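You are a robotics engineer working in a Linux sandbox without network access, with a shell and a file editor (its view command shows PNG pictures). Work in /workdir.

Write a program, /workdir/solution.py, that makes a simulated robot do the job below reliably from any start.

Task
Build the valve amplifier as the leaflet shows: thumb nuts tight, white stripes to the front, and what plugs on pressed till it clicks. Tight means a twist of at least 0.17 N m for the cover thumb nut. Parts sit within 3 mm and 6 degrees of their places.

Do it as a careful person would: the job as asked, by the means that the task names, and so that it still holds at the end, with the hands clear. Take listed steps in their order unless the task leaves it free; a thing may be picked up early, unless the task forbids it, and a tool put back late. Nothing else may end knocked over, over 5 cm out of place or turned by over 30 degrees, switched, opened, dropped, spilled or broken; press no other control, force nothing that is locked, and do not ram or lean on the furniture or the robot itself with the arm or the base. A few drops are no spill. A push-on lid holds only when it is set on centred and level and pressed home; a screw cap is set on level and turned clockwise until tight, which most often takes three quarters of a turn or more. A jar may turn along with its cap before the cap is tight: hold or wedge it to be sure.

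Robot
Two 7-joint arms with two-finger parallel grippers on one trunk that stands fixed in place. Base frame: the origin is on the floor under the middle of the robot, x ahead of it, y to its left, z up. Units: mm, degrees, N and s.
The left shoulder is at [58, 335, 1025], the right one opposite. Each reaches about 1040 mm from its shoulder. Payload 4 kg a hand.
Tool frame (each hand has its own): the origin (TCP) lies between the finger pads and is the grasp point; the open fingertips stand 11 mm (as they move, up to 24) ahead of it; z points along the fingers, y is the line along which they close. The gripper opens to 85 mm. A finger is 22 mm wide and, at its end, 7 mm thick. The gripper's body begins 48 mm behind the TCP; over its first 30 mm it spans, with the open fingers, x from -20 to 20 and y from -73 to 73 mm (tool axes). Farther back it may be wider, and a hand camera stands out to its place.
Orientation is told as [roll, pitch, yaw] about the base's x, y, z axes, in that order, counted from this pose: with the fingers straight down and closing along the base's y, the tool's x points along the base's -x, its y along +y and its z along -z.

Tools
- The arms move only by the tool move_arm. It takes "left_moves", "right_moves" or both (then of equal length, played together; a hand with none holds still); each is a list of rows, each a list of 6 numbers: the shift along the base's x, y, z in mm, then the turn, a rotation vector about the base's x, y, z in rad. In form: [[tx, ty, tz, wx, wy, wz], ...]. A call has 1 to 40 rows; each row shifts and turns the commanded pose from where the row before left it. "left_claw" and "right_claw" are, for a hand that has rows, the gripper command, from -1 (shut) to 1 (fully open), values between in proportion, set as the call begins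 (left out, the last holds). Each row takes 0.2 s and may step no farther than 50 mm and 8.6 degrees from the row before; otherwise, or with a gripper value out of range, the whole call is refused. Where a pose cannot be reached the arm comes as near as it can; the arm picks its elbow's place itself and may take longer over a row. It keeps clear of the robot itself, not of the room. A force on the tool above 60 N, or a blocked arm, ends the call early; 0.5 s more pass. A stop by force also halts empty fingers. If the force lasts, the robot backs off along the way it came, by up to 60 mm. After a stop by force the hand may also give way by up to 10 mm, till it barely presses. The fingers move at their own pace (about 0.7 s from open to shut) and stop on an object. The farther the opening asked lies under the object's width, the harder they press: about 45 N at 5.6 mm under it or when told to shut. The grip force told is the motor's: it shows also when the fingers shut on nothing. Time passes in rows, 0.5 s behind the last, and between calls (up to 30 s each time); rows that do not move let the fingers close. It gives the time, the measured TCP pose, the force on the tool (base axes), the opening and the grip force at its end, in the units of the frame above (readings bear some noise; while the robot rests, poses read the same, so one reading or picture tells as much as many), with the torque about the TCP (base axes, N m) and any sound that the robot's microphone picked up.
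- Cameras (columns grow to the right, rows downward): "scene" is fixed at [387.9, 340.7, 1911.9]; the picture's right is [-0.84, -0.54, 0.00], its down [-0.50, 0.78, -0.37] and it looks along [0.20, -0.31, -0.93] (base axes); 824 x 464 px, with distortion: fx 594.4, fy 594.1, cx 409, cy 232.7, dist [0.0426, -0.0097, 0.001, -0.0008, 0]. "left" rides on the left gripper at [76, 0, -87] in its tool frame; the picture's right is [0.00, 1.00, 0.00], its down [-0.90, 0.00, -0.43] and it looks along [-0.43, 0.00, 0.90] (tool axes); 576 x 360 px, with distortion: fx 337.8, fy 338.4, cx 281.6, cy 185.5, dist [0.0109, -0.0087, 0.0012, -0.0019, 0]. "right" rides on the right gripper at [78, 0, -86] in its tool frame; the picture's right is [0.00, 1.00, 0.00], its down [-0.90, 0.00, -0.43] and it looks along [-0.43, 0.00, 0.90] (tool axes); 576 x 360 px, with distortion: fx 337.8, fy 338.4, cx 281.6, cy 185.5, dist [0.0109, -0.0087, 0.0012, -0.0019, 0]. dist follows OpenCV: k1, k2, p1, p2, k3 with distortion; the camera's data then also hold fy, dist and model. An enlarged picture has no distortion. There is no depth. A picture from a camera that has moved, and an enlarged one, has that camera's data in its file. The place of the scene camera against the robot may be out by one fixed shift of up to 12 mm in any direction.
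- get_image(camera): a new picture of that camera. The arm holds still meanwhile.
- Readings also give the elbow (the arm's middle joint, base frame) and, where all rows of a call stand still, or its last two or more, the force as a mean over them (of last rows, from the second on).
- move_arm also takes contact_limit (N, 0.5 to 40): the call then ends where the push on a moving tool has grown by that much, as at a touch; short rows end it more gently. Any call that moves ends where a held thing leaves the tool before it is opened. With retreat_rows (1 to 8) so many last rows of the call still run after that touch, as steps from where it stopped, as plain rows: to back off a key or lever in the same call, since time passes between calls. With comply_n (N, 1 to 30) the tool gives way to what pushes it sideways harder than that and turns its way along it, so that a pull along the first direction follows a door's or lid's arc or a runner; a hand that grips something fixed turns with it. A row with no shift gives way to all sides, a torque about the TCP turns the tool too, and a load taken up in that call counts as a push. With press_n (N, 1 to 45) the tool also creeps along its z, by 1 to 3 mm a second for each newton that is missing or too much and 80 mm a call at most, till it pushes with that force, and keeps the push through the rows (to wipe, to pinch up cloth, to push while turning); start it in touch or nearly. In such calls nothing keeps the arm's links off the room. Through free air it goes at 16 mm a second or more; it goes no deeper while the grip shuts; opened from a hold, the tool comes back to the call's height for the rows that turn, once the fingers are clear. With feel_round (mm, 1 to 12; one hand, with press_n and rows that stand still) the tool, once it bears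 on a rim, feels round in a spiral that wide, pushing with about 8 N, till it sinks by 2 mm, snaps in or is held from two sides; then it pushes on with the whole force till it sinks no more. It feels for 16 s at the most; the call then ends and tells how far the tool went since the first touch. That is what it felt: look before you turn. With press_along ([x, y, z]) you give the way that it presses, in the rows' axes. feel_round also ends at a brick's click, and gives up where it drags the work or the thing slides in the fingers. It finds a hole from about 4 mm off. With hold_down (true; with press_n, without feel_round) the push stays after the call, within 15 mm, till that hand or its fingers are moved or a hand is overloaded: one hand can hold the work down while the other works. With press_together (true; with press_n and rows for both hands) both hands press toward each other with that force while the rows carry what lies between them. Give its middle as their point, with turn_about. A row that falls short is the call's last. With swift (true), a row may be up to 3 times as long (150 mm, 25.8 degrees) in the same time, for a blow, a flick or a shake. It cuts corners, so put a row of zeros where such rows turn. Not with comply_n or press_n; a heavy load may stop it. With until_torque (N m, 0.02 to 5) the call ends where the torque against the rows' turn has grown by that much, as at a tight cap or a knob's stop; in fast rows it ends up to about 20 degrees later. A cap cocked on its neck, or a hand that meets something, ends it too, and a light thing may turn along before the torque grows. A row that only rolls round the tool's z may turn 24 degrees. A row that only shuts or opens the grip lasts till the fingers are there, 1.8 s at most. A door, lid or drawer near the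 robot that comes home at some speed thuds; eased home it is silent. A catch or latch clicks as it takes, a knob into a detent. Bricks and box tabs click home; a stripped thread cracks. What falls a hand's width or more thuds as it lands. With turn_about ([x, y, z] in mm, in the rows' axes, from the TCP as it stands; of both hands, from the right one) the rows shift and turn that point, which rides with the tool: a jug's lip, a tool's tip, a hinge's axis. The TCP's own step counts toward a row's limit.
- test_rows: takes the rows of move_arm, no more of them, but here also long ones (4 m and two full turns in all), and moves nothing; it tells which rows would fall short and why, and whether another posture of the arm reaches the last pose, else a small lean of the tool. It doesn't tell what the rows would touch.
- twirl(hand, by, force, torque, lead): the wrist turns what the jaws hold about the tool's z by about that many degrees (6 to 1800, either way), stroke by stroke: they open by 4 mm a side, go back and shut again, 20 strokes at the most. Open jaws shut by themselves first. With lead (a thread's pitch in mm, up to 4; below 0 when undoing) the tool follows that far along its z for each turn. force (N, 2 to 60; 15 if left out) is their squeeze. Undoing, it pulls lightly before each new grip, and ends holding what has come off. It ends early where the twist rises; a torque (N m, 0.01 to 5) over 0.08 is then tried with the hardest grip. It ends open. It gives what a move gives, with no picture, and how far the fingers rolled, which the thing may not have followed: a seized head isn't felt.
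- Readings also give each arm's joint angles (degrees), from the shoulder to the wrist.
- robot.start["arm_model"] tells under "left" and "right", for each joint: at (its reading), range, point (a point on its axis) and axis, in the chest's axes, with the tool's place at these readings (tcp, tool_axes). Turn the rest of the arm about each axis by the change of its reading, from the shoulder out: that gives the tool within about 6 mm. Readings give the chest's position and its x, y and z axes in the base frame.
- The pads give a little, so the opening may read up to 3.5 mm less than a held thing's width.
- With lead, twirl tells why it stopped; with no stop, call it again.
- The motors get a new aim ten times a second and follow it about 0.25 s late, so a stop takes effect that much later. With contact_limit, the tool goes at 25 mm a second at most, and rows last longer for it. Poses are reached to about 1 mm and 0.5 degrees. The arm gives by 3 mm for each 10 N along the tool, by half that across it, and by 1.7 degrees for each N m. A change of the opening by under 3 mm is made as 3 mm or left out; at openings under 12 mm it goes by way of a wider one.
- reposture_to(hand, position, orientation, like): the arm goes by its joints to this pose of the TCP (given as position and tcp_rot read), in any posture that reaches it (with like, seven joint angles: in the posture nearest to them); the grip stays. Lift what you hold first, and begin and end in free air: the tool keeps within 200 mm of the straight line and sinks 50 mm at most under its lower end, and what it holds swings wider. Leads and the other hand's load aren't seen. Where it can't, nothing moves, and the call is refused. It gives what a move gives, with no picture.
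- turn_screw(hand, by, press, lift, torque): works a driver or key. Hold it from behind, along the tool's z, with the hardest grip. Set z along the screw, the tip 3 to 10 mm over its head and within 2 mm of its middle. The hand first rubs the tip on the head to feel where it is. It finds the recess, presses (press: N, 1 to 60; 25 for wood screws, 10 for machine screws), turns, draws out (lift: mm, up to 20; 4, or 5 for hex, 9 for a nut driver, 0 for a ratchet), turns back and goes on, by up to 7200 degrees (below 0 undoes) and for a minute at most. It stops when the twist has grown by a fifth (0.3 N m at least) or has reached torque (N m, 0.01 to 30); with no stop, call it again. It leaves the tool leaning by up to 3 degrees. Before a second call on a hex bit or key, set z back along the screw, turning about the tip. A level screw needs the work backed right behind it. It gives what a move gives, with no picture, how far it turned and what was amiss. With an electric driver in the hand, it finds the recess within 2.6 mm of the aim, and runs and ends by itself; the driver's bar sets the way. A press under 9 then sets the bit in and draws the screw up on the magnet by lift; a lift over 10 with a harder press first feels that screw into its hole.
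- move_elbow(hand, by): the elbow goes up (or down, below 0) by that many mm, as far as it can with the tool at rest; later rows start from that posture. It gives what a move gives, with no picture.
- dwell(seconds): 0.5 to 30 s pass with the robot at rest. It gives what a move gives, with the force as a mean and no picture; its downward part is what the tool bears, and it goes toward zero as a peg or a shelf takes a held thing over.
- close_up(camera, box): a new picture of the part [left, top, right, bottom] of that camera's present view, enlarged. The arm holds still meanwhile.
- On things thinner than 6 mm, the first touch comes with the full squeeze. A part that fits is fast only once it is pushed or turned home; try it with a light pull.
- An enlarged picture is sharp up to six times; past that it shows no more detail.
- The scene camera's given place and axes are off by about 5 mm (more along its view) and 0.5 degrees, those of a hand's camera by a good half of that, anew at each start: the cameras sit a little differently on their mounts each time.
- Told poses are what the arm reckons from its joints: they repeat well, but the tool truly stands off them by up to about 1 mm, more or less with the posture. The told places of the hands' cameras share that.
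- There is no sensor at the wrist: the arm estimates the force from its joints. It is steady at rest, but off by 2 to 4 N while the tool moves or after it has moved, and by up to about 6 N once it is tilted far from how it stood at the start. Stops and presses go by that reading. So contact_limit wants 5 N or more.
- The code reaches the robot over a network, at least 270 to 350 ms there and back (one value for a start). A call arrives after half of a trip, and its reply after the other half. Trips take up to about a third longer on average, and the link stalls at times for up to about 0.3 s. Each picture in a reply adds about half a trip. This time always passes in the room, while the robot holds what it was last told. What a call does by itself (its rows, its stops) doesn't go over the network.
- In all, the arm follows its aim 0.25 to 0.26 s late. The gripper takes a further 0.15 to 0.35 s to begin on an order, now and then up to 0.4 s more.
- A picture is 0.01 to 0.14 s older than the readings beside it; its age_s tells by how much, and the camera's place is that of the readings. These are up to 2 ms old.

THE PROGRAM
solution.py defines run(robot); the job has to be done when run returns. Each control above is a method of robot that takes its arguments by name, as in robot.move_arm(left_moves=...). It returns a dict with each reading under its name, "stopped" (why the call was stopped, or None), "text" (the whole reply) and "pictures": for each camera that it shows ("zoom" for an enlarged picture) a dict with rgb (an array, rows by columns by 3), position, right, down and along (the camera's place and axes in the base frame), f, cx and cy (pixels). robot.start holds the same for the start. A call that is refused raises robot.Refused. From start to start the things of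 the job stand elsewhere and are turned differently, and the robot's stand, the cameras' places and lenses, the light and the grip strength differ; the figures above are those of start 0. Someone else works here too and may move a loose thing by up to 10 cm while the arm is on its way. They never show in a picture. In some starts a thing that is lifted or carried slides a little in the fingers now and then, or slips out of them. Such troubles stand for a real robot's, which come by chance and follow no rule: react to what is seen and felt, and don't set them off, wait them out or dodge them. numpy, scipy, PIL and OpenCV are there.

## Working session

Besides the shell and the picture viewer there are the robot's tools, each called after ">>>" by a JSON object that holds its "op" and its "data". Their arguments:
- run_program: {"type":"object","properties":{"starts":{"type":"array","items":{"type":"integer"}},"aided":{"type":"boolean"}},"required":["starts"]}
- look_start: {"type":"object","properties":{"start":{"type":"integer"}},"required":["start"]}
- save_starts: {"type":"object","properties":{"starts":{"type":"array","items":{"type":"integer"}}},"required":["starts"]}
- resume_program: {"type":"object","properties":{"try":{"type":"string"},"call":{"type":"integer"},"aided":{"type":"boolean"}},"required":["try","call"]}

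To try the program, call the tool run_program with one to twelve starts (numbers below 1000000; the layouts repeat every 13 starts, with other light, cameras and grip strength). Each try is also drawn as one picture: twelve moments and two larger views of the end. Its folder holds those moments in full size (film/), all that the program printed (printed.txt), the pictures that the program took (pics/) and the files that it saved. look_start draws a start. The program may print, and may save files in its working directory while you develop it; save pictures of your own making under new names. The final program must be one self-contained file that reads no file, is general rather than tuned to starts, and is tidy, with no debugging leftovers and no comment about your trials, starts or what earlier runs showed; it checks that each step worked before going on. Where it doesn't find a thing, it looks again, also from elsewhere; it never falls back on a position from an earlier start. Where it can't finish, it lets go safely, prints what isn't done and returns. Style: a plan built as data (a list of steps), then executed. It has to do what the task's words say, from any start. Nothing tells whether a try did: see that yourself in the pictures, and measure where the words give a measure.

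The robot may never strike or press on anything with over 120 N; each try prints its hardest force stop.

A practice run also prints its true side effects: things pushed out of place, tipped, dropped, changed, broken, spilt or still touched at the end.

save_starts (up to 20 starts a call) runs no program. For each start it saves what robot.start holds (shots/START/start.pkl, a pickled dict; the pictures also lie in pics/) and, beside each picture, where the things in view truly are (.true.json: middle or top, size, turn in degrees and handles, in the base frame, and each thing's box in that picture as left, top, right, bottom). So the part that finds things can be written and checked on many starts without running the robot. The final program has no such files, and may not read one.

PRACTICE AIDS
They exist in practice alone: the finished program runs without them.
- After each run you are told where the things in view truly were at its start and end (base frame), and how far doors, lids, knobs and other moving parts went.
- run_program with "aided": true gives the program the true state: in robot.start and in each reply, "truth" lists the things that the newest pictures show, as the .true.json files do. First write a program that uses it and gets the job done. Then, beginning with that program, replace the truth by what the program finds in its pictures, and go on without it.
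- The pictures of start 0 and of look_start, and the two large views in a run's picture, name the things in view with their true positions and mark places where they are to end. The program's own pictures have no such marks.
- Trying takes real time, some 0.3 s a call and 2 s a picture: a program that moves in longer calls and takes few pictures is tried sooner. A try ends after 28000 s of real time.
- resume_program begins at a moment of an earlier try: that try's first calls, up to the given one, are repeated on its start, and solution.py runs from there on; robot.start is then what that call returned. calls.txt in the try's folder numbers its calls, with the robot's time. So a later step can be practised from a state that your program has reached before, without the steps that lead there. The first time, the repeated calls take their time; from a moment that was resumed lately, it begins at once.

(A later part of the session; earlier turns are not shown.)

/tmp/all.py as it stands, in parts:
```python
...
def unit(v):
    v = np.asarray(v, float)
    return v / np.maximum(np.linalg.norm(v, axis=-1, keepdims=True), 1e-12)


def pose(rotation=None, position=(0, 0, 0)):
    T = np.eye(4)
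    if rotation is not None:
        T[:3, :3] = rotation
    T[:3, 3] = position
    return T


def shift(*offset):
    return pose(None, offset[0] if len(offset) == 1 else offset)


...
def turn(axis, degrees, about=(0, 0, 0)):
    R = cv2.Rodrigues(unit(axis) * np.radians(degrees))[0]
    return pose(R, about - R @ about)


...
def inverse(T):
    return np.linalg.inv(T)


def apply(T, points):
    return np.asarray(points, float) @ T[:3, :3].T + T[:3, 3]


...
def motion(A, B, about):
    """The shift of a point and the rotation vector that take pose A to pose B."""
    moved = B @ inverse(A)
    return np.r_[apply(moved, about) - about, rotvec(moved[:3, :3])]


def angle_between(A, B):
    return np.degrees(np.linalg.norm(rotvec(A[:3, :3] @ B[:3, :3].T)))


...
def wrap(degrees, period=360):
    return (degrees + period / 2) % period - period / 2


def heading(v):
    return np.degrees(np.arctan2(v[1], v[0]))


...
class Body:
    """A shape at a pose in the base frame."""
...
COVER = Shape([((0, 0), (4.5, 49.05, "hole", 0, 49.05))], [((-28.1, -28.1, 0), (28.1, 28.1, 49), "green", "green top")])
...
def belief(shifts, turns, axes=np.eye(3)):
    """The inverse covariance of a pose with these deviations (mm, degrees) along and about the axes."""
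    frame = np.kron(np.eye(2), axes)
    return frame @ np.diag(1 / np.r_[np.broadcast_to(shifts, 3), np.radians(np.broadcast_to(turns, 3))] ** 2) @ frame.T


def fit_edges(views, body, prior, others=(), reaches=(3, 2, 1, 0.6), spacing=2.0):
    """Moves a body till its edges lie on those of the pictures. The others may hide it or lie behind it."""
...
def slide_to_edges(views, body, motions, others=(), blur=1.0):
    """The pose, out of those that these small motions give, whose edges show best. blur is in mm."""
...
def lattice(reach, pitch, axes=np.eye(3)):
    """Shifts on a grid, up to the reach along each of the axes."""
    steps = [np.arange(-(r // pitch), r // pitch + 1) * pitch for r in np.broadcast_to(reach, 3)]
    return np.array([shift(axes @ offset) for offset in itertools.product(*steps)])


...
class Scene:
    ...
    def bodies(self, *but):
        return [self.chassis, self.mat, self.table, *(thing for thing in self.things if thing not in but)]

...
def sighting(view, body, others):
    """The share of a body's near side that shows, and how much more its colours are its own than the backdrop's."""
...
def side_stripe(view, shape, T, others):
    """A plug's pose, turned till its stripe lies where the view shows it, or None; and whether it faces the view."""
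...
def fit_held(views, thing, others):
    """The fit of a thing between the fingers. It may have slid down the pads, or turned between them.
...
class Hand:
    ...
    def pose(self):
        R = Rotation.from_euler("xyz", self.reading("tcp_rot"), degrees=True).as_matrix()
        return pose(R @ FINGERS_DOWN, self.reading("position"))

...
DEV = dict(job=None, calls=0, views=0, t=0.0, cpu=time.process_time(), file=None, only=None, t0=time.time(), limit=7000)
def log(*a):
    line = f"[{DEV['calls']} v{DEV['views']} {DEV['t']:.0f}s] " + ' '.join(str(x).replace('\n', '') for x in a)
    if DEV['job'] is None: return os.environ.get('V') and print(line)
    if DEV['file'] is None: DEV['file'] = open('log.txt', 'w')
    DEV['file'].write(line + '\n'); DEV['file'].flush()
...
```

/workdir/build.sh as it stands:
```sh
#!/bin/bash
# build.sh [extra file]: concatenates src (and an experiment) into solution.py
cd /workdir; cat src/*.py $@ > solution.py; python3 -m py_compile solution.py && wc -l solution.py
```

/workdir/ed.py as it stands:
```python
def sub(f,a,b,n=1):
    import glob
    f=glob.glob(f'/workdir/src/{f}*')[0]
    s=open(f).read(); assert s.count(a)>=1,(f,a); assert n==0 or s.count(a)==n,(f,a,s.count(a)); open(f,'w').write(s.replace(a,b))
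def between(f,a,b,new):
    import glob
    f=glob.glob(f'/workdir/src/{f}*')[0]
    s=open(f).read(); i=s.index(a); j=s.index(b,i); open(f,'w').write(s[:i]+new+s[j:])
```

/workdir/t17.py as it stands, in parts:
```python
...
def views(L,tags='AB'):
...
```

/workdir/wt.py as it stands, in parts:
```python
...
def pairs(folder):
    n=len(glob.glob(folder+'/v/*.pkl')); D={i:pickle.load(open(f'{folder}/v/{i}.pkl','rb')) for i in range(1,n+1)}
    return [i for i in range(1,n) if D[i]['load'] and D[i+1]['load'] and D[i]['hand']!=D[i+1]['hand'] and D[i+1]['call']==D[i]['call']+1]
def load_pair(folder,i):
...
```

View /workdir/view/vv.png

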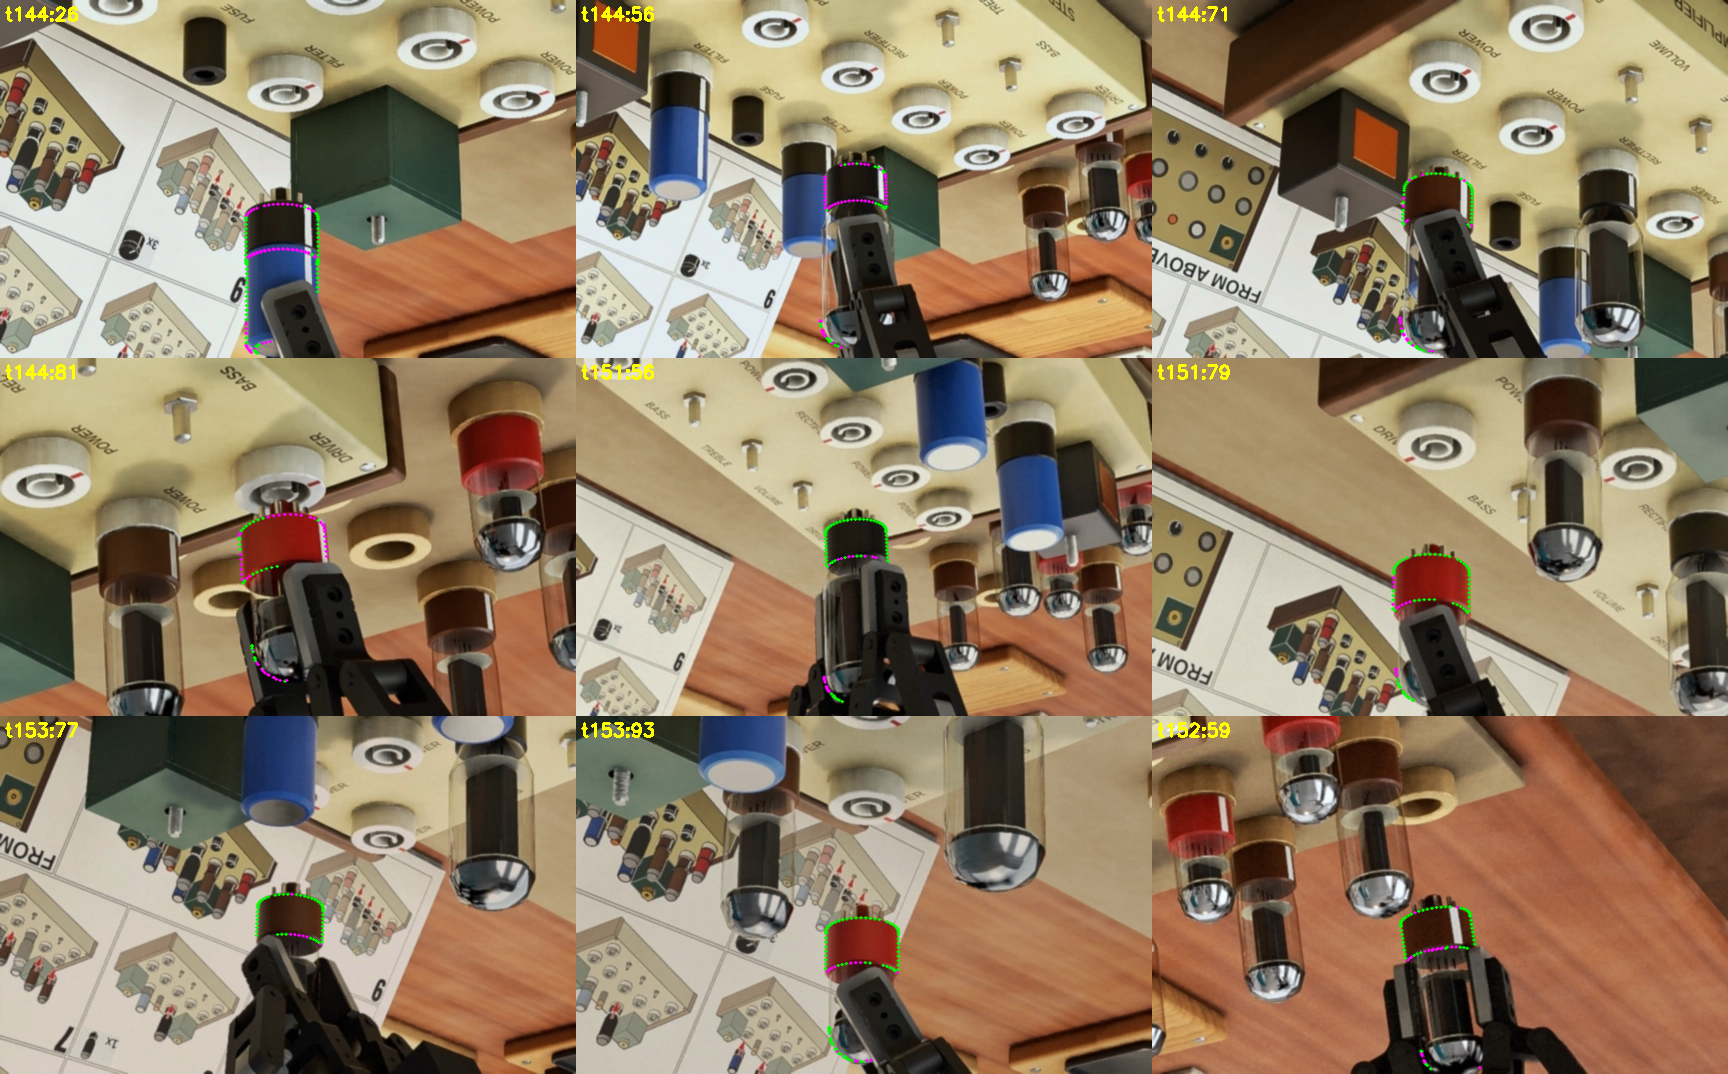

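```bash
cd /workdir && cat > e3.py <<'EOF'
from ed import *
between('54','def fit_held(','def follow_chassis','''def fit_held(views, thing, others):
    """The fit of a thing between the fingers. It may have slid down the pads, or turned between them.

    The first view is the holding hand's own, which can follow it only a little way. A second one is from the side."""
    tool = views[0].hands[0].pose
    jaws, pads = tool[:3, 1], apply(tool, 12 * Z)
    up = unit(Z - jaws * jaws[2])
    axes = np.c_[np.cross(jaws, up), jaws, up]

    def settle(T, seen_in, shifts, pitch):
        return fit_edges(seen_in, Body(thing.shape, T), belief(shifts, (0.7, pitch, 1.5), axes), others, (1.5, 1, 0.6), 1.5)

    def motions(slides, angles):
        return [shift(-slide * up) @ turn(jaws, angle, pads) for slide in slides for angle in angles]

    def colours(fit):
        return sum(np.prod(sighting(view, Body(thing.shape, fit.pose), others)) for view in views)

    still = settle(thing.pose, views[:1], 0.7, 1.2)
    if len(views) > 1:
        near = settle(slide_to_edges(views[1:], thing, motions(range(-2, 3), [0]), others), views, (0.7, 0.7, 2), 1.2)
        starts = [M @ thing.pose for M in motions(np.arange(0, min(thing.shape.high[2] / 2, 36), 12), (0, -18, 18))]
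        fine = [across @ M for M in motions(np.arange(-6, 6.1, 1.5), range(-9, 10, 3)) for across in lattice((2, 0, 0), 2, axes)]
        poses = [slide_to_edges(views, Body(thing.shape, T), fine, others) for T in starts]
    else:
        near, poses = still, [slide_to_edges(views, thing, motions(range(13), range(-15, 16, 3)), others)]
    slid = max((settle(T, views, (1, 0.7, 1.5), 2) for T in poses), key=lambda fit: fit.count * fit.support)
    log('held', len(views), *[x for f in (near, slid) for x in (round(f.support, 2), f.count, round(colours(f), 2), motion(thing.pose, f.pose, thing.middle).reshape(2, 3) @ axes * [[1], [57.3]])])  #DEV
    DEV['held'] = [(f, colours(f)) for f in (still, near, slid)]  #DEV
    better = slid.count > 1.1 * near.count + 3 and slid.support > near.support + 0.06 and colours(slid) > colours(near) + 0.03
    return slid if better else still


''')
EOF
python3 e3.py && ./build.sh && cat > t70.py <<'EOF'
from wt import *
import time
rng=np.random.default_rng(0)
for s in sys.argv[1:]:
  folder='runs/'+s; P=pairs(folder); P=[i for i in P if i-2 not in P]
  for i in P:
    v,w,S,held,fit,tr=load_pair(folder,i)
    if fit.support<0.4: continue
    others=[b for b in S.bodies() if b is not S.table]; T0=held.pose; tool=v.hands[0].pose; jaws=tool[:3,1]; pads=apply(tool,12*Z); out=[]
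    big=held.kind.plug or held.kind.shape is COVER
    for slide,ang in ((0,0),(5,0),(12,0),(24,0),(8,10),(20,-22)) if big else ((0,0),(4,0),(7,6)):
        held.pose=inverse(shift(-slide*Z)@turn(jaws,ang,pads))@T0; t=time.time()
        f=fit_held([v,w],held,others); t=time.time()-t
        (a,ca),(b,cb),(c,cc)=DEV['held']
        if not slide: ref=f.pose; out.append(f"near {b.support:.2f}/{b.count} slid {c.support:.2f}/{c.count} {'MOVED' if f is c else ''}")
        else:
            e=f.pose[:3,3]-ref[:3,3]; out.append(f"{b.support:.2f}>{c.support:.2f} {np.hypot(*e[:2]):.1f},{e[2]:.0f},{angle_between(f.pose,ref):.0f}"+('' if f is c else '!'))
    st=[side_stripe(x,held.kind.shape,ref,S.bodies()) for x in (v,w)] if held.kind.plug and tr and held.upright else []
    print(s[-3:],i,held.kind.name[:3],' | '.join(out),f'{t:.1f}s',[f"{wrap(heading(T[:3,0])-tr['yaw']):.0f}{'' if q else '?'}" if T is not None else '-' for T,q in st],flush=True)
EOF
export OMP_NUM_THREADS=1; (python3 t70.py 022_start144 022_start151 > /tmp/a.txt 2>&1 & python3 t70.py 022_start152 022_start153 > /tmp/b.txt 2>&1; wait; cat /tmp/a.txt /tmp/b.txt | cut -c1-220)
```

```text
2602 solution.py
144 13 cov near 0.77/226 slid 0.81/240  | 0.79>0.81 0.4,5,1! | 0.32>0.81 0.3,0,0 | 0.19>0.81 0.3,0,0 | 0.26>0.81 0.3,0,0 | 0.16>0.81 0.2,0,0 0.7s []
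144 26 cap near 0.69/288 slid 0.71/294  | 0.45>0.70 0.2,-0,1 | 0.46>0.72 0.8,-1,2 | 0.38>0.71 0.3,-0,1 | 0.34>0.73 0.3,-0,1 | 0.27>0.71 0.2,-0,1 0.7s ['-0?', '1']
144 38 cap near 0.84/273 slid 0.84/275  | 0.84>0.84 0.5,5,1! | 0.38>0.84 3.4,-0,4 | 0.28>0.84 3.4,-0,4 | 0.23>0.84 3.4,-0,4 | 0.37>0.84 3.4,-0,4 0.7s ['-', '13']
144 48 cap near 0.93/239 slid 0.92/239  | 0.93>0.93 0.2,5,0! | 0.43>0.92 0.3,-0,0 | 0.39>0.92 0.3,-0,0 | 0.21>0.93 0.4,-0,0 | 0.34>0.91 0.2,-0,0 0.7s ['-', '-']
144 56 rec near 0.66/106 slid 0.66/106  | 0.46>0.65 0.3,-1,0 | 0.38>0.66 0.3,-1,0 | 0.54>0.66 0.3,-1,0 | 0.20>0.66 0.3,-1,0 | 0.35>0.60 0.5,-1,1 0.8s ['-', '-4?']
144 64 pow near 0.72/131 slid 0.74/134  | 0.43>0.71 2.3,-2,2 | 0.45>0.73 0.6,-2,3 | 0.16>0.73 0.3,-0,4 | 0.24>0.71 0.1,0,4 | 0.12>0.73 0.8,-2,2 0.7s ['-1', '-2?']
144 71 pow near 0.80/141 slid 0.82/144  | 0.83>0.82 0.5,5,0! | 0.52>0.83 0.1,0,0 | 0.44>0.82 0.1,0,0 | 0.31>0.83 0.0,0,0 | 0.42>0.59 1.4,1,4 0.7s ['-', '-4']
144 79 dri near 0.70/133 slid 0.57/109  | 0.37>0.74 0.1,-2,5 | 0.39>0.57 1.8,-1,5 | 0.44>0.57 1.8,-1,5 | 0.42>0.71 0.1,-1,3 | 0.36>0.72 0.1,-1,3 0.8s ['-', '-10?']
151 13 cov near 0.66/274 slid 0.62/256  | 0.66>0.66 0.2,6,1! | 0.17>0.62 2.3,1,2 | 0.13>0.62 2.3,1,2 | 0.19>0.66 0.2,0,0 | 0.13>0.66 0.2,0,0 0.7s []
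151 26 cap near 0.74/191 slid 0.75/194  | 0.74>0.75 0.9,5,1! | 0.40>0.75 0.2,-0,0 | 0.53>0.74 0.3,-0,0 | 0.38>0.75 0.2,-0,0 | 0.18>0.75 0.3,-0,0 0.8s ['-', '-']
151 34 cap near 0.70/264 slid 0.70/264  | 0.72>0.70 1.5,5,1! | 0.36>0.69 0.4,0,0 | 0.44>0.69 0.4,0,0 | 0.21>0.72 0.4,0,0 | 0.23>0.71 0.4,0,0 0.8s ['-', '-']
151 48 cap near 0.75/202 slid 0.75/201  | 0.74>0.75 0.1,5,0! | 0.33>0.75 0.5,-1,0 | 0.32>0.75 0.5,-1,0 | 0.40>0.75 0.6,-2,1 | 0.28>0.75 0.6,-1,0 0.9s ['-1', '-']
151 56 rec near 0.82/128 slid 0.69/106  | 0.67>0.81 0.3,5,0! | 0.56>0.62 1.1,-3,1 | 0.42>0.62 1.1,-3,1 | 0.37>0.81 0.2,-1,1 | 0.40>0.59 1.9,1,12 0.8s ['-', '-']
151 64 pow near 0.73/124 slid 0.81/120  | 0.74>0.73 0.5,5,1! | 0.40>0.72 0.2,-0,1 | 0.35>0.74 0.2,-0,1 | 0.12>0.74 0.2,-0,1 | 0.43>0.73 0.2,-0,1 0.8s ['-', '-']
151 72 pow near 0.82/122 slid 0.83/122  | 0.82>0.83 0.2,5,0! | 0.30>0.83 0.1,-0,0 | 0.35>0.83 0.1,-0,0 | 0.29>0.82 0.2,-0,0 | 0.23>0.77 0.2,-0,0 0.8s ['1', '-']
151 79 dri near 0.89/207 slid 0.88/204  | 0.90>0.89 0.3,5,1! | 0.42>0.88 0.1,0,1 | 0.28>0.88 0.1,0,1 | 0.20>0.90 0.1,0,1 | 0.40>0.90 0.2,0,0 0.7s ['-', '-']
151 88 kno near 0.72/130 slid 0.72/130  | 0.71>0.72 0.1,4,0! | 0.26>0.71 0.2,-0,1 0.3s []
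152 14 cov near 0.85/216 slid 0.86/217  | 0.84>0.89 0.7,5,1! | 0.40>0.86 0.2,1,0 | 0.38>0.86 0.2,1,0 | 0.41>0.87 1.2,1,2 | 0.12>0.84 0.4,1,1 0.7s []
152 21 cap near 0.68/198 slid 0.67/196  | 0.32>0.68 1.6,-0,1 | 0.35>0.68 1.6,0,1 | 0.37>0.68 1.6,0,1 | 0.25>0.68 1.6,-0,1 | 0.18>0.68 1.7,0,2 0.8s ['-', '-3']
152 39 cap near 0.69/229 slid 0.68/227  | 0.60>0.70 0.8,-2,1 | 0.54>0.68 0.8,-3,1 | 0.56>0.68 0.8,-3,1 | 0.25>0.70 0.8,-2,1 | 0.37>0.71 0.7,-2,1 0.7s ['-', '2']
152 49 cap near 0.42/128 slid 0.64/211  | 0.46>0.63 2.7,-3,2 | 0.56>0.64 2.7,-3,2 | 0.47>0.64 2.7,-3,2 | 0.22>0.63 2.7,-3,2 | 0.27>0.65 2.6,-3,2 0.7s ['-', '10']
152 59 pow near 0.68/122 slid 0.69/125  | 0.39>0.66 0.4,-1,3 | 0.46>0.69 0.4,-0,1 | 0.33>0.69 0.4,-0,1 | 0.42>0.69 0.4,-0,0 | 0.26>0.64 0.6,1,5 0.6s ['-2?', '-1']
152 70 cap near 0.72/203 slid 0.73/178  | 0.34>0.84 2.5,-2,0 | 0.23>0.72 1.2,-2,1 | 0.18>0.72 1.2,-2,1 | 0.20>0.80 3.2,-2,0 | 0.14>0.80 2.9,-2,1 0.8s ['-', '-']
152 87 rec near 0.82/109 slid 0.82/109  | 0.72>0.72 0.9,5,1! | 0.52>0.82 0.2,1,0 | 0.40>0.82 0.2,1,0 | 0.27>0.81 0.3,1,0 | 0.42>0.66 0.8,3,6 0.8s ['-', '2']
152 97 pow near 0.75/152 slid 0.69/140  | 0.46>0.67 0.0,1,4 | 0.53>0.67 0.0,0,4 | 0.45>0.67 0.0,1,4 | 0.45>0.76 0.0,0,0 | 0.28>0.71 0.1,-1,0 0.8s ['-', '2']
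152 109 pow near 0.69/150 slid 0.70/155  | 0.42>0.67 0.7,0,2 | 0.54>0.70 0.8,0,1 | 0.24>0.70 0.8,0,1 | 0.41>0.75 0.9,2,1 | 0.27>0.72 0.7,1,0 0.7s ['-5?', '-3?']
152 118 pow near 0.82/145 slid 0.82/143  | 0.82>0.83 0.4,5,0! | 0.56>0.82 0.1,1,0 | 0.54>0.82 0.2,1,0 | 0.25>0.84 0.2,1,0 | 0.59>0.82 0.1,1,0 0.7s ['-', '-1']
152 126 dri near 0.78/129 slid 0.82/135  | 0.78>0.83 0.6,5,1! | 0.35>0.82 0.2,-0,1 | 0.46>0.82 0.2,-0,1 | 0.32>0.82 0.2,0,1 | 0.42>0.81 0.3,0,0 0.8s ['-', '-1?']
152 137 kno near 0.53/87 slid 0.68/114  | 0.48>0.63 0.1,-1,6 | 0.32>0.57 0.8,-0,6 0.3s []
153 13 cov near 0.71/282 slid 0.67/268  | 0.67>0.67 0.3,5,1! | 0.48>0.68 0.4,1,0 | 0.26>0.67 0.4,1,0 | 0.30>0.69 0.3,1,0 | 0.11>0.68 0.3,1,0 0.7s []
153 21 cap near 0.77/306 slid 0.76/300  | 0.77>0.76 0.9,4,1! | 0.45>0.76 0.1,0,0 | 0.43>0.76 0.1,0,0 | 0.38>0.77 0.1,0,0 | 0.22>0.77 0.1,0,0 0.8s ['-', '-']
153 35 cap near 0.97/255 slid 0.95/251  | 0.90>0.96 0.4,5,1! | 0.50>0.95 0.7,-1,1 | 0.40>0.95 0.7,-1,1 | 0.34>0.96 0.7,-1,1 | 0.19>0.95 0.7,-1,1 0.7s ['-', '-']
153 57 cap near 0.78/330 slid 0.79/332  | 0.78>0.78 0.2,4,0! | 0.39>0.79 0.8,-0,0 | 0.36>0.79 0.8,-0,0 | 0.20>0.79 0.8,-0,0 | 0.26>0.77 1.0,-0,0 0.8s ['-0', '-']
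153 66 rec near 0.90/126 slid 0.90/128  | 0.65>0.90 0.1,-1,0 | 0.44>0.90 0.1,-1,0 | 0.56>0.70 0.2,-0,3 | 0.27>0.89 3.9,8,9! | 0.44>0.77 0.1,-1,1 0.7s ['-', '-']
153 77 pow near 0.86/125 slid 0.86/125  | 0.50>0.86 0.3,-1,0 | 0.48>0.86 0.3,-1,0 | 0.34>0.86 0.3,-1,0 | 0.24>0.86 0.5,-1,1 | 0.34>0.86 0.3,-1,0 0.8s ['-', '-']
153 85 pow near 0.72/127 slid 0.69/122  | 0.60>0.70 0.3,-1,0 | 0.39>0.69 0.9,-1,3 | 0.34>0.69 0.9,-1,3 | 0.33>0.73 0.2,0,4 | 0.22>0.78 0.5,-1,1 0.9s ['-', '-']
153 93 dri near 0.86/139 slid 0.85/138  | 0.86>0.86 0.5,5,1! | 0.36>0.86 0.2,-0,0 | 0.22>0.86 0.2,-0,0 | 0.38>0.86 0.2,0,0 | 0.46>0.87 0.2,0,0 0.8s ['-', '-']
153 106 kno near 0.80/93 slid 0.81/94  | 0.80>0.81 0.6,4,0! | 0.50>0.82 1.0,7,6! 0.3s []
```

```bash
cd /workdir && ls && wc -l src/*.py && cat build.sh final.sh cfg.txt
```

```text
__pycache__
all.sh
ba.py
both.sh
build.sh
cfg.txt
cview.py
data
dev.py
e1.py
e2.py
e3.py
e4.py
e5.py
e6.py
e7.py
ed.py
final.sh
gview.py
held.py
lg.sh
lib0.py
mkheld.py
mkset.py
mkset_.py
mont.py
o1.txt
o2.txt
o3.txt
o4.txt
old
pics
runs
shots
solution.py
src
src_021
src_pre22
start0
sv.py
t1.py
t10.py
t11.py
t12.py
t13.py
t14.py
t15.py
t16.py
t17.py
t18.py
t19.py
t2.py
t20.py
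t21.py
t22.py
t23.py
t24.py
t25.py
t3.py
t30.py
t31.py
t32.py
t4.py
t40.py
t41.py
t42.py
t43.py
t44.py
t45.py
t46.py
t5.py
t50.py
t51.py
t52.py
t53.py
t54.py
t55.py
t56.py
t57.py
t58.py
t59.py
t6.py
t60.py
t61.py
t62.py
t63.py
t64.py
t65.py
t66.py
t67.py
t68.py
t69.py
t7.py
t70.py
t8.py
t9.py
tr.py
view
vv.py
wt.py
xlib.py
    98 src/10_geom.py
   242 src/20_shape.py
   156 src/30_parts.py
   192 src/40_view.py
   104 src/50_arm.py
    71 src/52_room.py
   412 src/53_find.py
   190 src/54_look.py
   229 src/55_hand.py
   272 src/57_plan.py
   202 src/60_work.py
   370 src/62_job.py
    64 src/90_dev.py
  2602 total
#!/bin/bash
# build.sh [extra file]: concatenates src (and an experiment) into solution.py
cd /workdir; cat src/*.py $@ > solution.py; python3 -m py_compile solution.py && wc -l solution.py
#!/bin/bash
# the final program: without the dev file and the dev lines
cd /workdir; cat $(ls src/*.py | grep -v 90_dev) | grep -v '#DEV$' > solution.py; python3 -m py_compile solution.py && wc -l solution.py
dict(tries=7,limit=3000,only=['cover 1','capacitor','rectifier','power valve 1','power valve 4','driver valve 1','knob 1'])
```

```bash
cd /workdir && cat src/62_job.py
```

```text
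# ---------------------------------------------------------------------------
# The job
# ---------------------------------------------------------------------------

TIGHT = 0.25  # N m: the twist that a thumb nut has to stand twice running, with a reserve over what is asked


class Job(Workplace):
    def choose(self, kind, seat):
        """The next move toward getting a thing of this kind onto the seat."""
        best = NO_MOVE
        things = sorted(self.loose(kind), key=lambda thing: (distance(thing.pose, seat.pose) > 25, not thing.upright,
                                                            not thing.read, distance(thing.pose, seat.pose)))
        things = things[:1] if things and distance(things[0].pose, seat.pose) <= 25 else things
        for thing in things:
            best = min(best, self.planner.next_move(thing, seat), key=lambda move: move.cost)
            if best.cost < 16:
                return best
        if best.cost == np.inf or best.margin < 3:
            for thing in things if best is NO_MOVE else [best.thing]:
                clearing = self.planner.clearing_move(thing)
                if clearing.cost < np.inf:
                    return clearing
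        if best.cost == np.inf:
            for thing in things:
                self.miss(thing)
            raise Trouble(f"no {kind.name} can be gripped" if things else f"no {kind.name} was found")
        return best

    def room(self, thing, tool, width):
        return margins(tool[None], np.array([width]), self.terrain(thing))[0]

    def approach(self, kind, seat):
        """Plans a move and brings the hand over its thing, till a look from there bears the plan out."""
        studied = None
        for _ in range(7):
            if not self.loose(kind):
                self.hunt(kind)
            move = self.choose(kind, seat)
            thing, hand, before = move.thing, move.hand, move.thing.pose
            informed = thing.read or move.place is not seat
            log('plan', thing.kind.name, thing.middle, round(lean(thing.pose)), hand.name, round(move.cost, 1), 'margin', move.margin, 'w', move.width, 'tilts', 180 - round(lean(thing.pose @ move.grasp)), 180 - round(lean(move.goal @ move.grasp)), 'to', move.goal[:3, 3], round(lean(move.goal)), move.place is seat)  #DEV
            if not thing.read and (move.place is seat if thing.kind.plug else thing.lying):
                self.study(studied := thing)
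                continue
            opening = opening_for(move.width, move.margin)
            tool = thing.pose @ move.grasp
            self.use(hand)
            self.go(hand, raised(tool, max(30, self.terrain().headroom([tool], gripper_points(opening))[0])), opening)
            view = hand.picture(around(thing.middle, thing.shape.radius + 35))
            seen = shows_well(view, thing, self.scene.bodies(thing), 0.45)
            if seen and thing not in review(self.scene, [view], thing):
                hand.mishaps.append(hand.aim)
                self.miss(thing)
                continue
            if seen and thing.kind.shape is KNOB and thing.upright:
                seen = read_stripe(view, thing, self.scene.bodies(thing))
            if not seen and thing is not studied:
                self.study(studied := thing)
            elif informed and angle_between(before, thing.pose) < 8:
                if self.room(thing, thing.pose @ move.grasp, move.width) >= min(move.margin, 5):
                    return move
        raise Trouble(f"the {kind.name} could not be made out")

    def pick(self, move):
        """Comes down around the thing, grips it and lifts it."""
        thing, hand = move.thing, move.hand
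        tool = thing.pose @ move.grasp
        hand.move(raised(tool, hand.aim[2, 3] - tool[2, 3]))
        if not hand.creep(tool):
            raise Trouble(f"the fingers met something on the way down to a {thing.kind.name}")
        view = hand.picture(around(thing.middle, thing.shape.radius + 8))
        shape, others = self.scene.ensemble(thing)
        fit = fit_edges([view], Body(shape, thing.pose), belief((1.5, 1.5, 0.7), (1, 1, 2)), others, (2.5, 1.5, 0.8), 1.5)
        others = self.scene.bodies(thing)
        log('at grasp', round(fit.support, 2), fit.count, round(sighting(view, thing, others)[1], 1), motion(thing.pose, fit.pose, thing.middle) * [1, 1, 1, 57, 57, 57], 'hand off', apply(inverse(fit.pose @ move.grasp), hand.aim[:3, 3]))  #DEV
        share, likeness = sighting(view, thing, others)
        if share > 0.3 and fit.support < (0.3 if likeness > -0.5 else 0.6):
            raise Trouble(f"the {thing.kind.name} is no longer between the fingers")
        thing.pose = fit.pose if fit.support > 0.45 else thing.pose
        if distance(hand.aim, thing.pose @ move.grasp) > 1.3:
            hand.creep(pose(hand.aim[:3, :3], (thing.pose @ move.grasp)[:3, 3]))
        hand.grip(0)
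        load = Load(hand, thing, squared(thing.kind, inverse(thing.pose) @ hand.aim), move.width)
        if not load.gripped:
            raise Trouble(f"the fingers did not close on the {thing.kind.name}")
        start = hand.aim
        for height in (22, 44):  # what has clicked into a socket takes a pull
            if hand.move(raised(start, height), step=11)["stopped"]:
                break
            if hand.pose[2, 3] > start[2, 3] + 12:
                self.scene.things.remove(thing)
                self.load = load
                return
        else:
            hand.move(start, step=11, contact_limit=30)
        raise Trouble(f"the {thing.kind.name} did not come up")

    def line_up(self, place, goal):
        """Looks at the held thing and its place, and moves it to just over it. Gives how far it was off."""
        load, hand, thing = self.load, self.load.hand, self.load.thing
        thing.pose = hand.aim @ inverse(load.grasp)
        view = hand.picture(np.vstack([around(thing.middle, thing.shape.radius), around(goal[:3, 3], 62)]))
        thing.pose = hand.aim @ inverse(load.grasp)
        if not load.gripped:
            raise Trouble(f"the {thing.kind.name} has slipped")
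        if place.holder is self.scene.chassis:
            self.confirm_chassis(view, thing)
        elif place.holder:
            fit = self.scene.fit(place.holder, [view], extra=[thing])
            log('holder', round(fit.support, 2), fit.count, fit.pose[:3, 3] - place.holder.pose[:3, 3])  #DEV
            if fit.support > 0.45 and fit.count > 10:
                place.holder.pose = pose(place.holder.pose[:3, :3], fit.pose[:3, 3])
        backdrop = [body for body in self.scene.bodies() if body is not self.scene.table]  # foreign things lie on that
        fit = fit_held([view, *self.witness(place)], thing, backdrop)
        if fit.support < 0.3 and sighting(view, Body(thing.shape, fit.pose), backdrop)[1] < 1:
            raise Trouble(f"the {thing.kind.name} is not between the fingers as it was")
        thing.pose = fit.pose
        if thing.kind.shape is KNOB and thing.upright:
            read_stripe(view, thing, self.scene.bodies())
        load.grasp, goal = inverse(thing.pose) @ hand.aim, place.now(goal)
        tool, height = goal @ load.grasp, place.entry + 4
        off = max(np.linalg.norm(apply(goal, z * Z)[:2] - apply(thing.pose, z * Z)[:2]) for z in (thing.shape.low[2], 20))
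        log('line up', thing.pose[:3, 3] - goal[:3, 3], round(angle_between(thing.pose, goal), 1), round(off, 2))  #DEV
        if not self.room(thing, raised(tool, place.home + 1), load.width):
            raise Trouble(f"the {thing.kind.name} sits badly between the fingers")
        level = raised(tool, max(hand.aim[2, 3] - tool[2, 3], height))
        if not hand.creep(level, raised(tool, height)):
            raise Trouble(f"the {thing.kind.name} met something on its way")
        return off

    def height(self, goal):
        """How high the held thing is over its goal."""
        return self.load.hand.pose[2, 3] - (goal @ self.load.grasp)[2, 3]

    def lower(self, place, goal):
        """Lowers the held thing till it touches, and tells whether it went into its place."""
        for _ in range(2):
            self.load.hand.move(raised(goal @ self.load.grasp, place.home - 4), step=2 + place.entry // 20, contact_limit=7)
            log('lowered', round(self.height(goal), 1))  #DEV
            if self.height(goal) < place.gate:
                return True
        return not place.holder

    def feel(self, place, goal):
        """Feels round for the place, on whose rim the held thing stands. Gives the goal where it sank, or None."""
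        hand = self.load.hand
        hand.push(9, feel_round=4)
        log('felt', round(self.height(goal), 1), (hand.pose - goal @ self.load.grasp)[:2, 3])  #DEV
        found = shift(*(hand.pose - goal @ self.load.grasp)[:2, 3], 0) @ goal
        return found if self.height(goal) < place.entry - 3 and self.lower(place, found) else None

    def press(self):
        """Presses the held thing home, harder and harder, and tells whether it clicked."""
        hand = self.load.hand
        for force in (28, 37, 45):
            if not self.link.clicked:
                hand.push(force)
        if not self.link.clicked:
            hand.move(raised(hand.aim, -6), step=2)
        return self.link.clicked

    def put(self, place, planned):
        """Carries the held thing to its place, lets it in, and presses it home if it is to click. Gives its pose."""
        load, hand = self.load, self.load.hand
        tool = place.now(planned) @ load.grasp
        self.go(hand, raised(tool, max(place.entry + 15, self.terrain().headroom([tool], load.points)[0])))
        for _ in range(3):
            for look in range(3 if place.holder else 1):
                if self.line_up(place, planned) < 0.9 and look:
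                    break
            self.link.clicked = False
            reached = goal = place.now(planned)
            if not self.lower(place, goal):
                reached = self.feel(place, goal) if abs(self.height(goal) - place.entry) < 4 else None
            if reached is not None and (not place.clicks or self.press()):
                return reached
            hand.ease_off()
            if not hand.rise(max(place.entry + 8 - self.height(goal), 12)):
                return goal  # only its place can hold it down
        raise Trouble(f"the {load.thing.kind.name} did not go into its place")

    def let_go(self, goal):
        """Opens the fingers and draws the hand up. The thing stays at the goal."""
        hand, thing, width = self.load.hand, self.load.thing, self.load.width
        hand.ease_off()
        opening = opening_for(width, max(self.room(thing, hand.pose, width), 2))
        hand.grip(opening)
        self.load, thing.pose = None, goal
        self.scene.things.append(thing)
        hand.rise(max(25, self.terrain().headroom([hand.aim], gripper_points(opening))[0]))

    def check(self, hand, thing, seat):
        """Whether a thing sits on its seat, stripe to the front. It takes two looks to find that it doesn't."""
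        faults = 0
        for bearing in (None, 0, 35, -35):
            if bearing is not None:
                front = direction(heading(-self.scene.chassis.pose[:3, 1]) + bearing, 32)
                if not (hand := self.look_from(apply(thing.pose, 20 * Z), front, 260)):
                    continue
            view, others = hand.picture(around(thing.middle, thing.shape.radius + 35)), self.scene.bodies(thing)
            self.confirm_chassis(view)
            fit = fit_edges([view], thing, belief(1.5, (1.5, 1.5, 3)), others, (2.5, 1.5, 0.8), 1.5)
            level = twist(np.r_[0, 0, 0, swing(fit.pose[:3, 2], Z)], apply(fit.pose, thing.shape.middle)) @ fit.pose
            T = find_stripe(view, thing.kind.shape, level, others) if thing.kind.striped else level
            off = inverse(self.scene.chassis.pose @ seat) @ (level if T is None else T)
            twisted = abs(wrap(heading(off[:3, 0]), thing.kind.period)) * (thing.kind.period > 15)
            log('check', thing.kind.name, T is not None, round(fit.support, 2), fit.count, off[:3, 3], round(lean(fit.pose), 1), round(wrap(heading(off[:3, 0]), thing.kind.period), 1))  #DEV
            sits = fit.support > 0.35 and np.linalg.norm(off[:2, 3]) < 3 and lean(fit.pose) < 5 and twisted < 4.5
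            if T is not None and fit.support > 0.35:
                faults += not sits
                if sits or faults > 1:
                    return sits
        return sits and thing.kind.plug and not faults  # a plug's key has let it in only the right way round

    def mount(self, kind, seat):
        """Makes the next move toward having a thing of this kind on the seat. Tells whether it now sits there."""
        place = Place(self.scene.chassis.pose @ seat, self.scene.chassis, kind.entry, kind.gate, kind.home, kind.clicks)
        if not (thing := self.scene.seated(seat)):
            move = self.approach(kind, place)
            self.pick(move)
            thing, goal = move.thing, self.put(move.place, move.goal)
            self.let_go(raised(goal, 0 if self.link.clicked else move.place.home))
            thing.mounted = move.place is place and self.link.clicked == kind.clicks
        thing.mounted = thing.mounted and self.check(self.hand_near(thing), thing, seat)
        thing.stripe_seen = thing.stripe_seen and (thing.mounted or not thing.kind.plug)
        return thing.mounted

    def hand_near(self, thing):
        """A hand whose camera is at a thing."""
        hand = min(self.hands, key=lambda hand: distance(hand.pose, thing.pose))
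        return hand if hand.sees(thing.middle, 350) else self.look_from(thing.middle, direction(180, 15), 260) or hand

    def tighten(self, kind, seat):
        """Turns the thumb nut on this seat clockwise, stroke by stroke. Tells whether it is tight."""
        if not (nut := self.scene.seated(seat)):
            self.mount(kind, seat)
            return False
        hand, hold, first, sweep = self.planner.strokes(nut, self.scene.chassis.pose @ seat)
        log('strokes', hand.name, 180 - round(lean(hold)), first, sweep)  #DEV

        def tool(yaw, height):
            return shift(apply(self.scene.chassis.pose @ seat, height * Z)) @ turn(Z, yaw) @ hold

        def arc(start, end, height, pace=22):
            return [tool(yaw, height) for yaw in np.linspace(start, end, int(abs(end - start) / pace) + 2)[1:]]

        yaw, twists = first - sweep / 2, [0]
        self.use(hand)
        self.go(hand, tool(yaw, 40), HALF_OPEN)
        view = hand.picture(around(nut.middle, 70))
        self.confirm_chassis(view)
        if sighting(view, nut, self.scene.bodies(nut))[1] < 0:
            nut.mounted = False
            raise Trouble("a thumb nut is not on its stud")
        hand.move(tool(yaw, 40))
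        hand.creep(tool(yaw, 1.5))
        for _ in range(32):
            hand.follow(arc(yaw, first, 1.5), swift=True)
            if hand.off(tool(first, 1.5), 3.5):
                raise Trouble("the hand did not get round a thumb nut")
            hand.grip(0)
            if hand.width < 18:
                raise Trouble("the fingers did not close on a thumb nut")
            gently = twists[-1] > TIGHT  # a brisk stroke on a tight nut would slip off it and drag the chassis
            yaw = first - (min(sweep - 5, 45) if gently else sweep - 5)
            if hand.follow(arc(first, yaw, 0.5, 4 if gently else 22), swift=not gently, until_torque=0.55)["stopped"]:
                yaw = yaw - 5 + (heading(hand.pose[:3, 1]) - heading(tool(yaw, 0)[:3, 1]) + 20) % 360 - 20
                hand.follow([tool(yaw, 0.5)] * 3)
            held = hand.reading("wrist_torque")[2]  # the joints' friction is in this, and stays when the fingers open
            hand.grip(HALF_OPEN)
            twists.append(held - hand.reading("wrist_torque")[2])
            log('stroke', round(first - yaw), held, round(twists[-1], 2))  #DEV
            if min(twists[-2:]) > TIGHT:
                nut.pose = self.scene.chassis.pose @ seat
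                return hand.rise(40)
        raise Trouble("a thumb nut did not get tight")

    def recover(self):
        """After a trouble: frees the hands, sets down what one still holds, and looks for what got lost."""
        load = self.load
        self.link.call("dwell", seconds=1.5)
        for hand in self.hands:
            hand.aim = hand.pose
            hand.mishaps.append(hand.aim)
            hand.ease_off()
            if hand.reading("grasp_force") > 8 and not (load and load.hand is hand):
                hand.grip(max(hand.width + 14, HALF_OPEN))
        if not load:
            return
        hand, thing = load.hand, load.thing
        load.troubles += 1
        thing.stripe_seen = False
        if load.gripped and not hand.rise(20):
            return self.let_go(hand.pose @ inverse(load.grasp))
        if load.gripped and load.troubles < 3 and (way := self.planner.way_down(hand, thing, load.grasp, load.width)):
            return self.let_go(self.put(*way))
        thing.pose = hand.pose @ inverse(load.grasp)
        if hand.width > 2.5:
            spots = self.planner.roomy_spots(thing, self.terrain()) if load.troubles < 6 else []
            poses = [shift(spot + 60 * Z - thing.middle) @ hand.pose for spot in spots]
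            if poses := [T for T in poses if hand.arm.postures([T])[1].max() > 12]:
                over = poses[load.troubles // 4 % len(poses)]
                self.go(hand, raised(over, self.terrain().headroom([over], load.points)[0]))
            hand.move(raised(hand.aim, -200), step=5, contact_limit=7)
            thing.pose = hand.pose @ inverse(load.grasp)
        hand.grip(min(max(hand.width, load.width) + 12, 85))
        self.load = None
        hand.rise(60)
        self.hunt(thing.kind, np.r_[thing.middle[:2], self.scene.floor(thing.middle[None]) + 10])

    def attempt(self, action, *arguments):
        """What the action gives, or None after a trouble."""
        try:
            if self.troubled:
                self.recover()
            self.troubled = False
            return action(self, *arguments)
        except (Trouble, ValueError) as trouble:
            log(traceback.format_exc() if isinstance(trouble, ValueError) else '')  #DEV
            print(f"  {trouble}")
            self.troubled = True

    def carry_out(self, step):
        """Tries a step till it is done, and tells whether it is."""
        for hand in self.hands:
            hand.mishaps.clear()
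        return any(self.attempt(step.action, *step.arguments) for _ in range(step.tries))

    def withdraw(self):
        """Takes both hands clear of the work."""
        for hand in sorted(self.hands, key=lambda hand: hand.parked):
            self.park(hand)
        return True


@dataclass
class Step:
    name: str
    action: object  # a method of the job that tells whether the step is done
    arguments: tuple = ()
    tries: int = 14


def make_plan():
    """The steps of the leaflet, in its order."""
    plan = [Step("find the chassis and the parts", Job.survey, tries=3)]
    for kind in KINDS.values():
        for number, seat in enumerate(kind.seats, 1):
            plan.append(Step(f"put on {kind.name} {number}", Job.mount, (kind, seat)))
            if kind.shape is NUT:
                plan.append(Step(f"tighten {kind.name} {number}", Job.tighten, (kind, seat), tries=6))
    return plan


def run(robot):
    job, plan = Job(robot), make_plan()
    plan = begin(job, plan)  #DEV
    for number, step in enumerate(plan):
        if not job.carry_out(step):
            print("FAILED", step.name); DEV['failed'] = DEV.get('failed', 0) + 1  #DEV
            if DEV['failed'] < 2: continue  #DEV
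            print("not done:", ", ".join(left.name for left in plan[number:]))
            break
        print("done:", step.name)
        checkpoint(job, plan[number + 1:])  #DEV
    if not job.carry_out(Step("take the hands clear", Job.withdraw, tries=8)):
        print("not done: take the hands clear")
```

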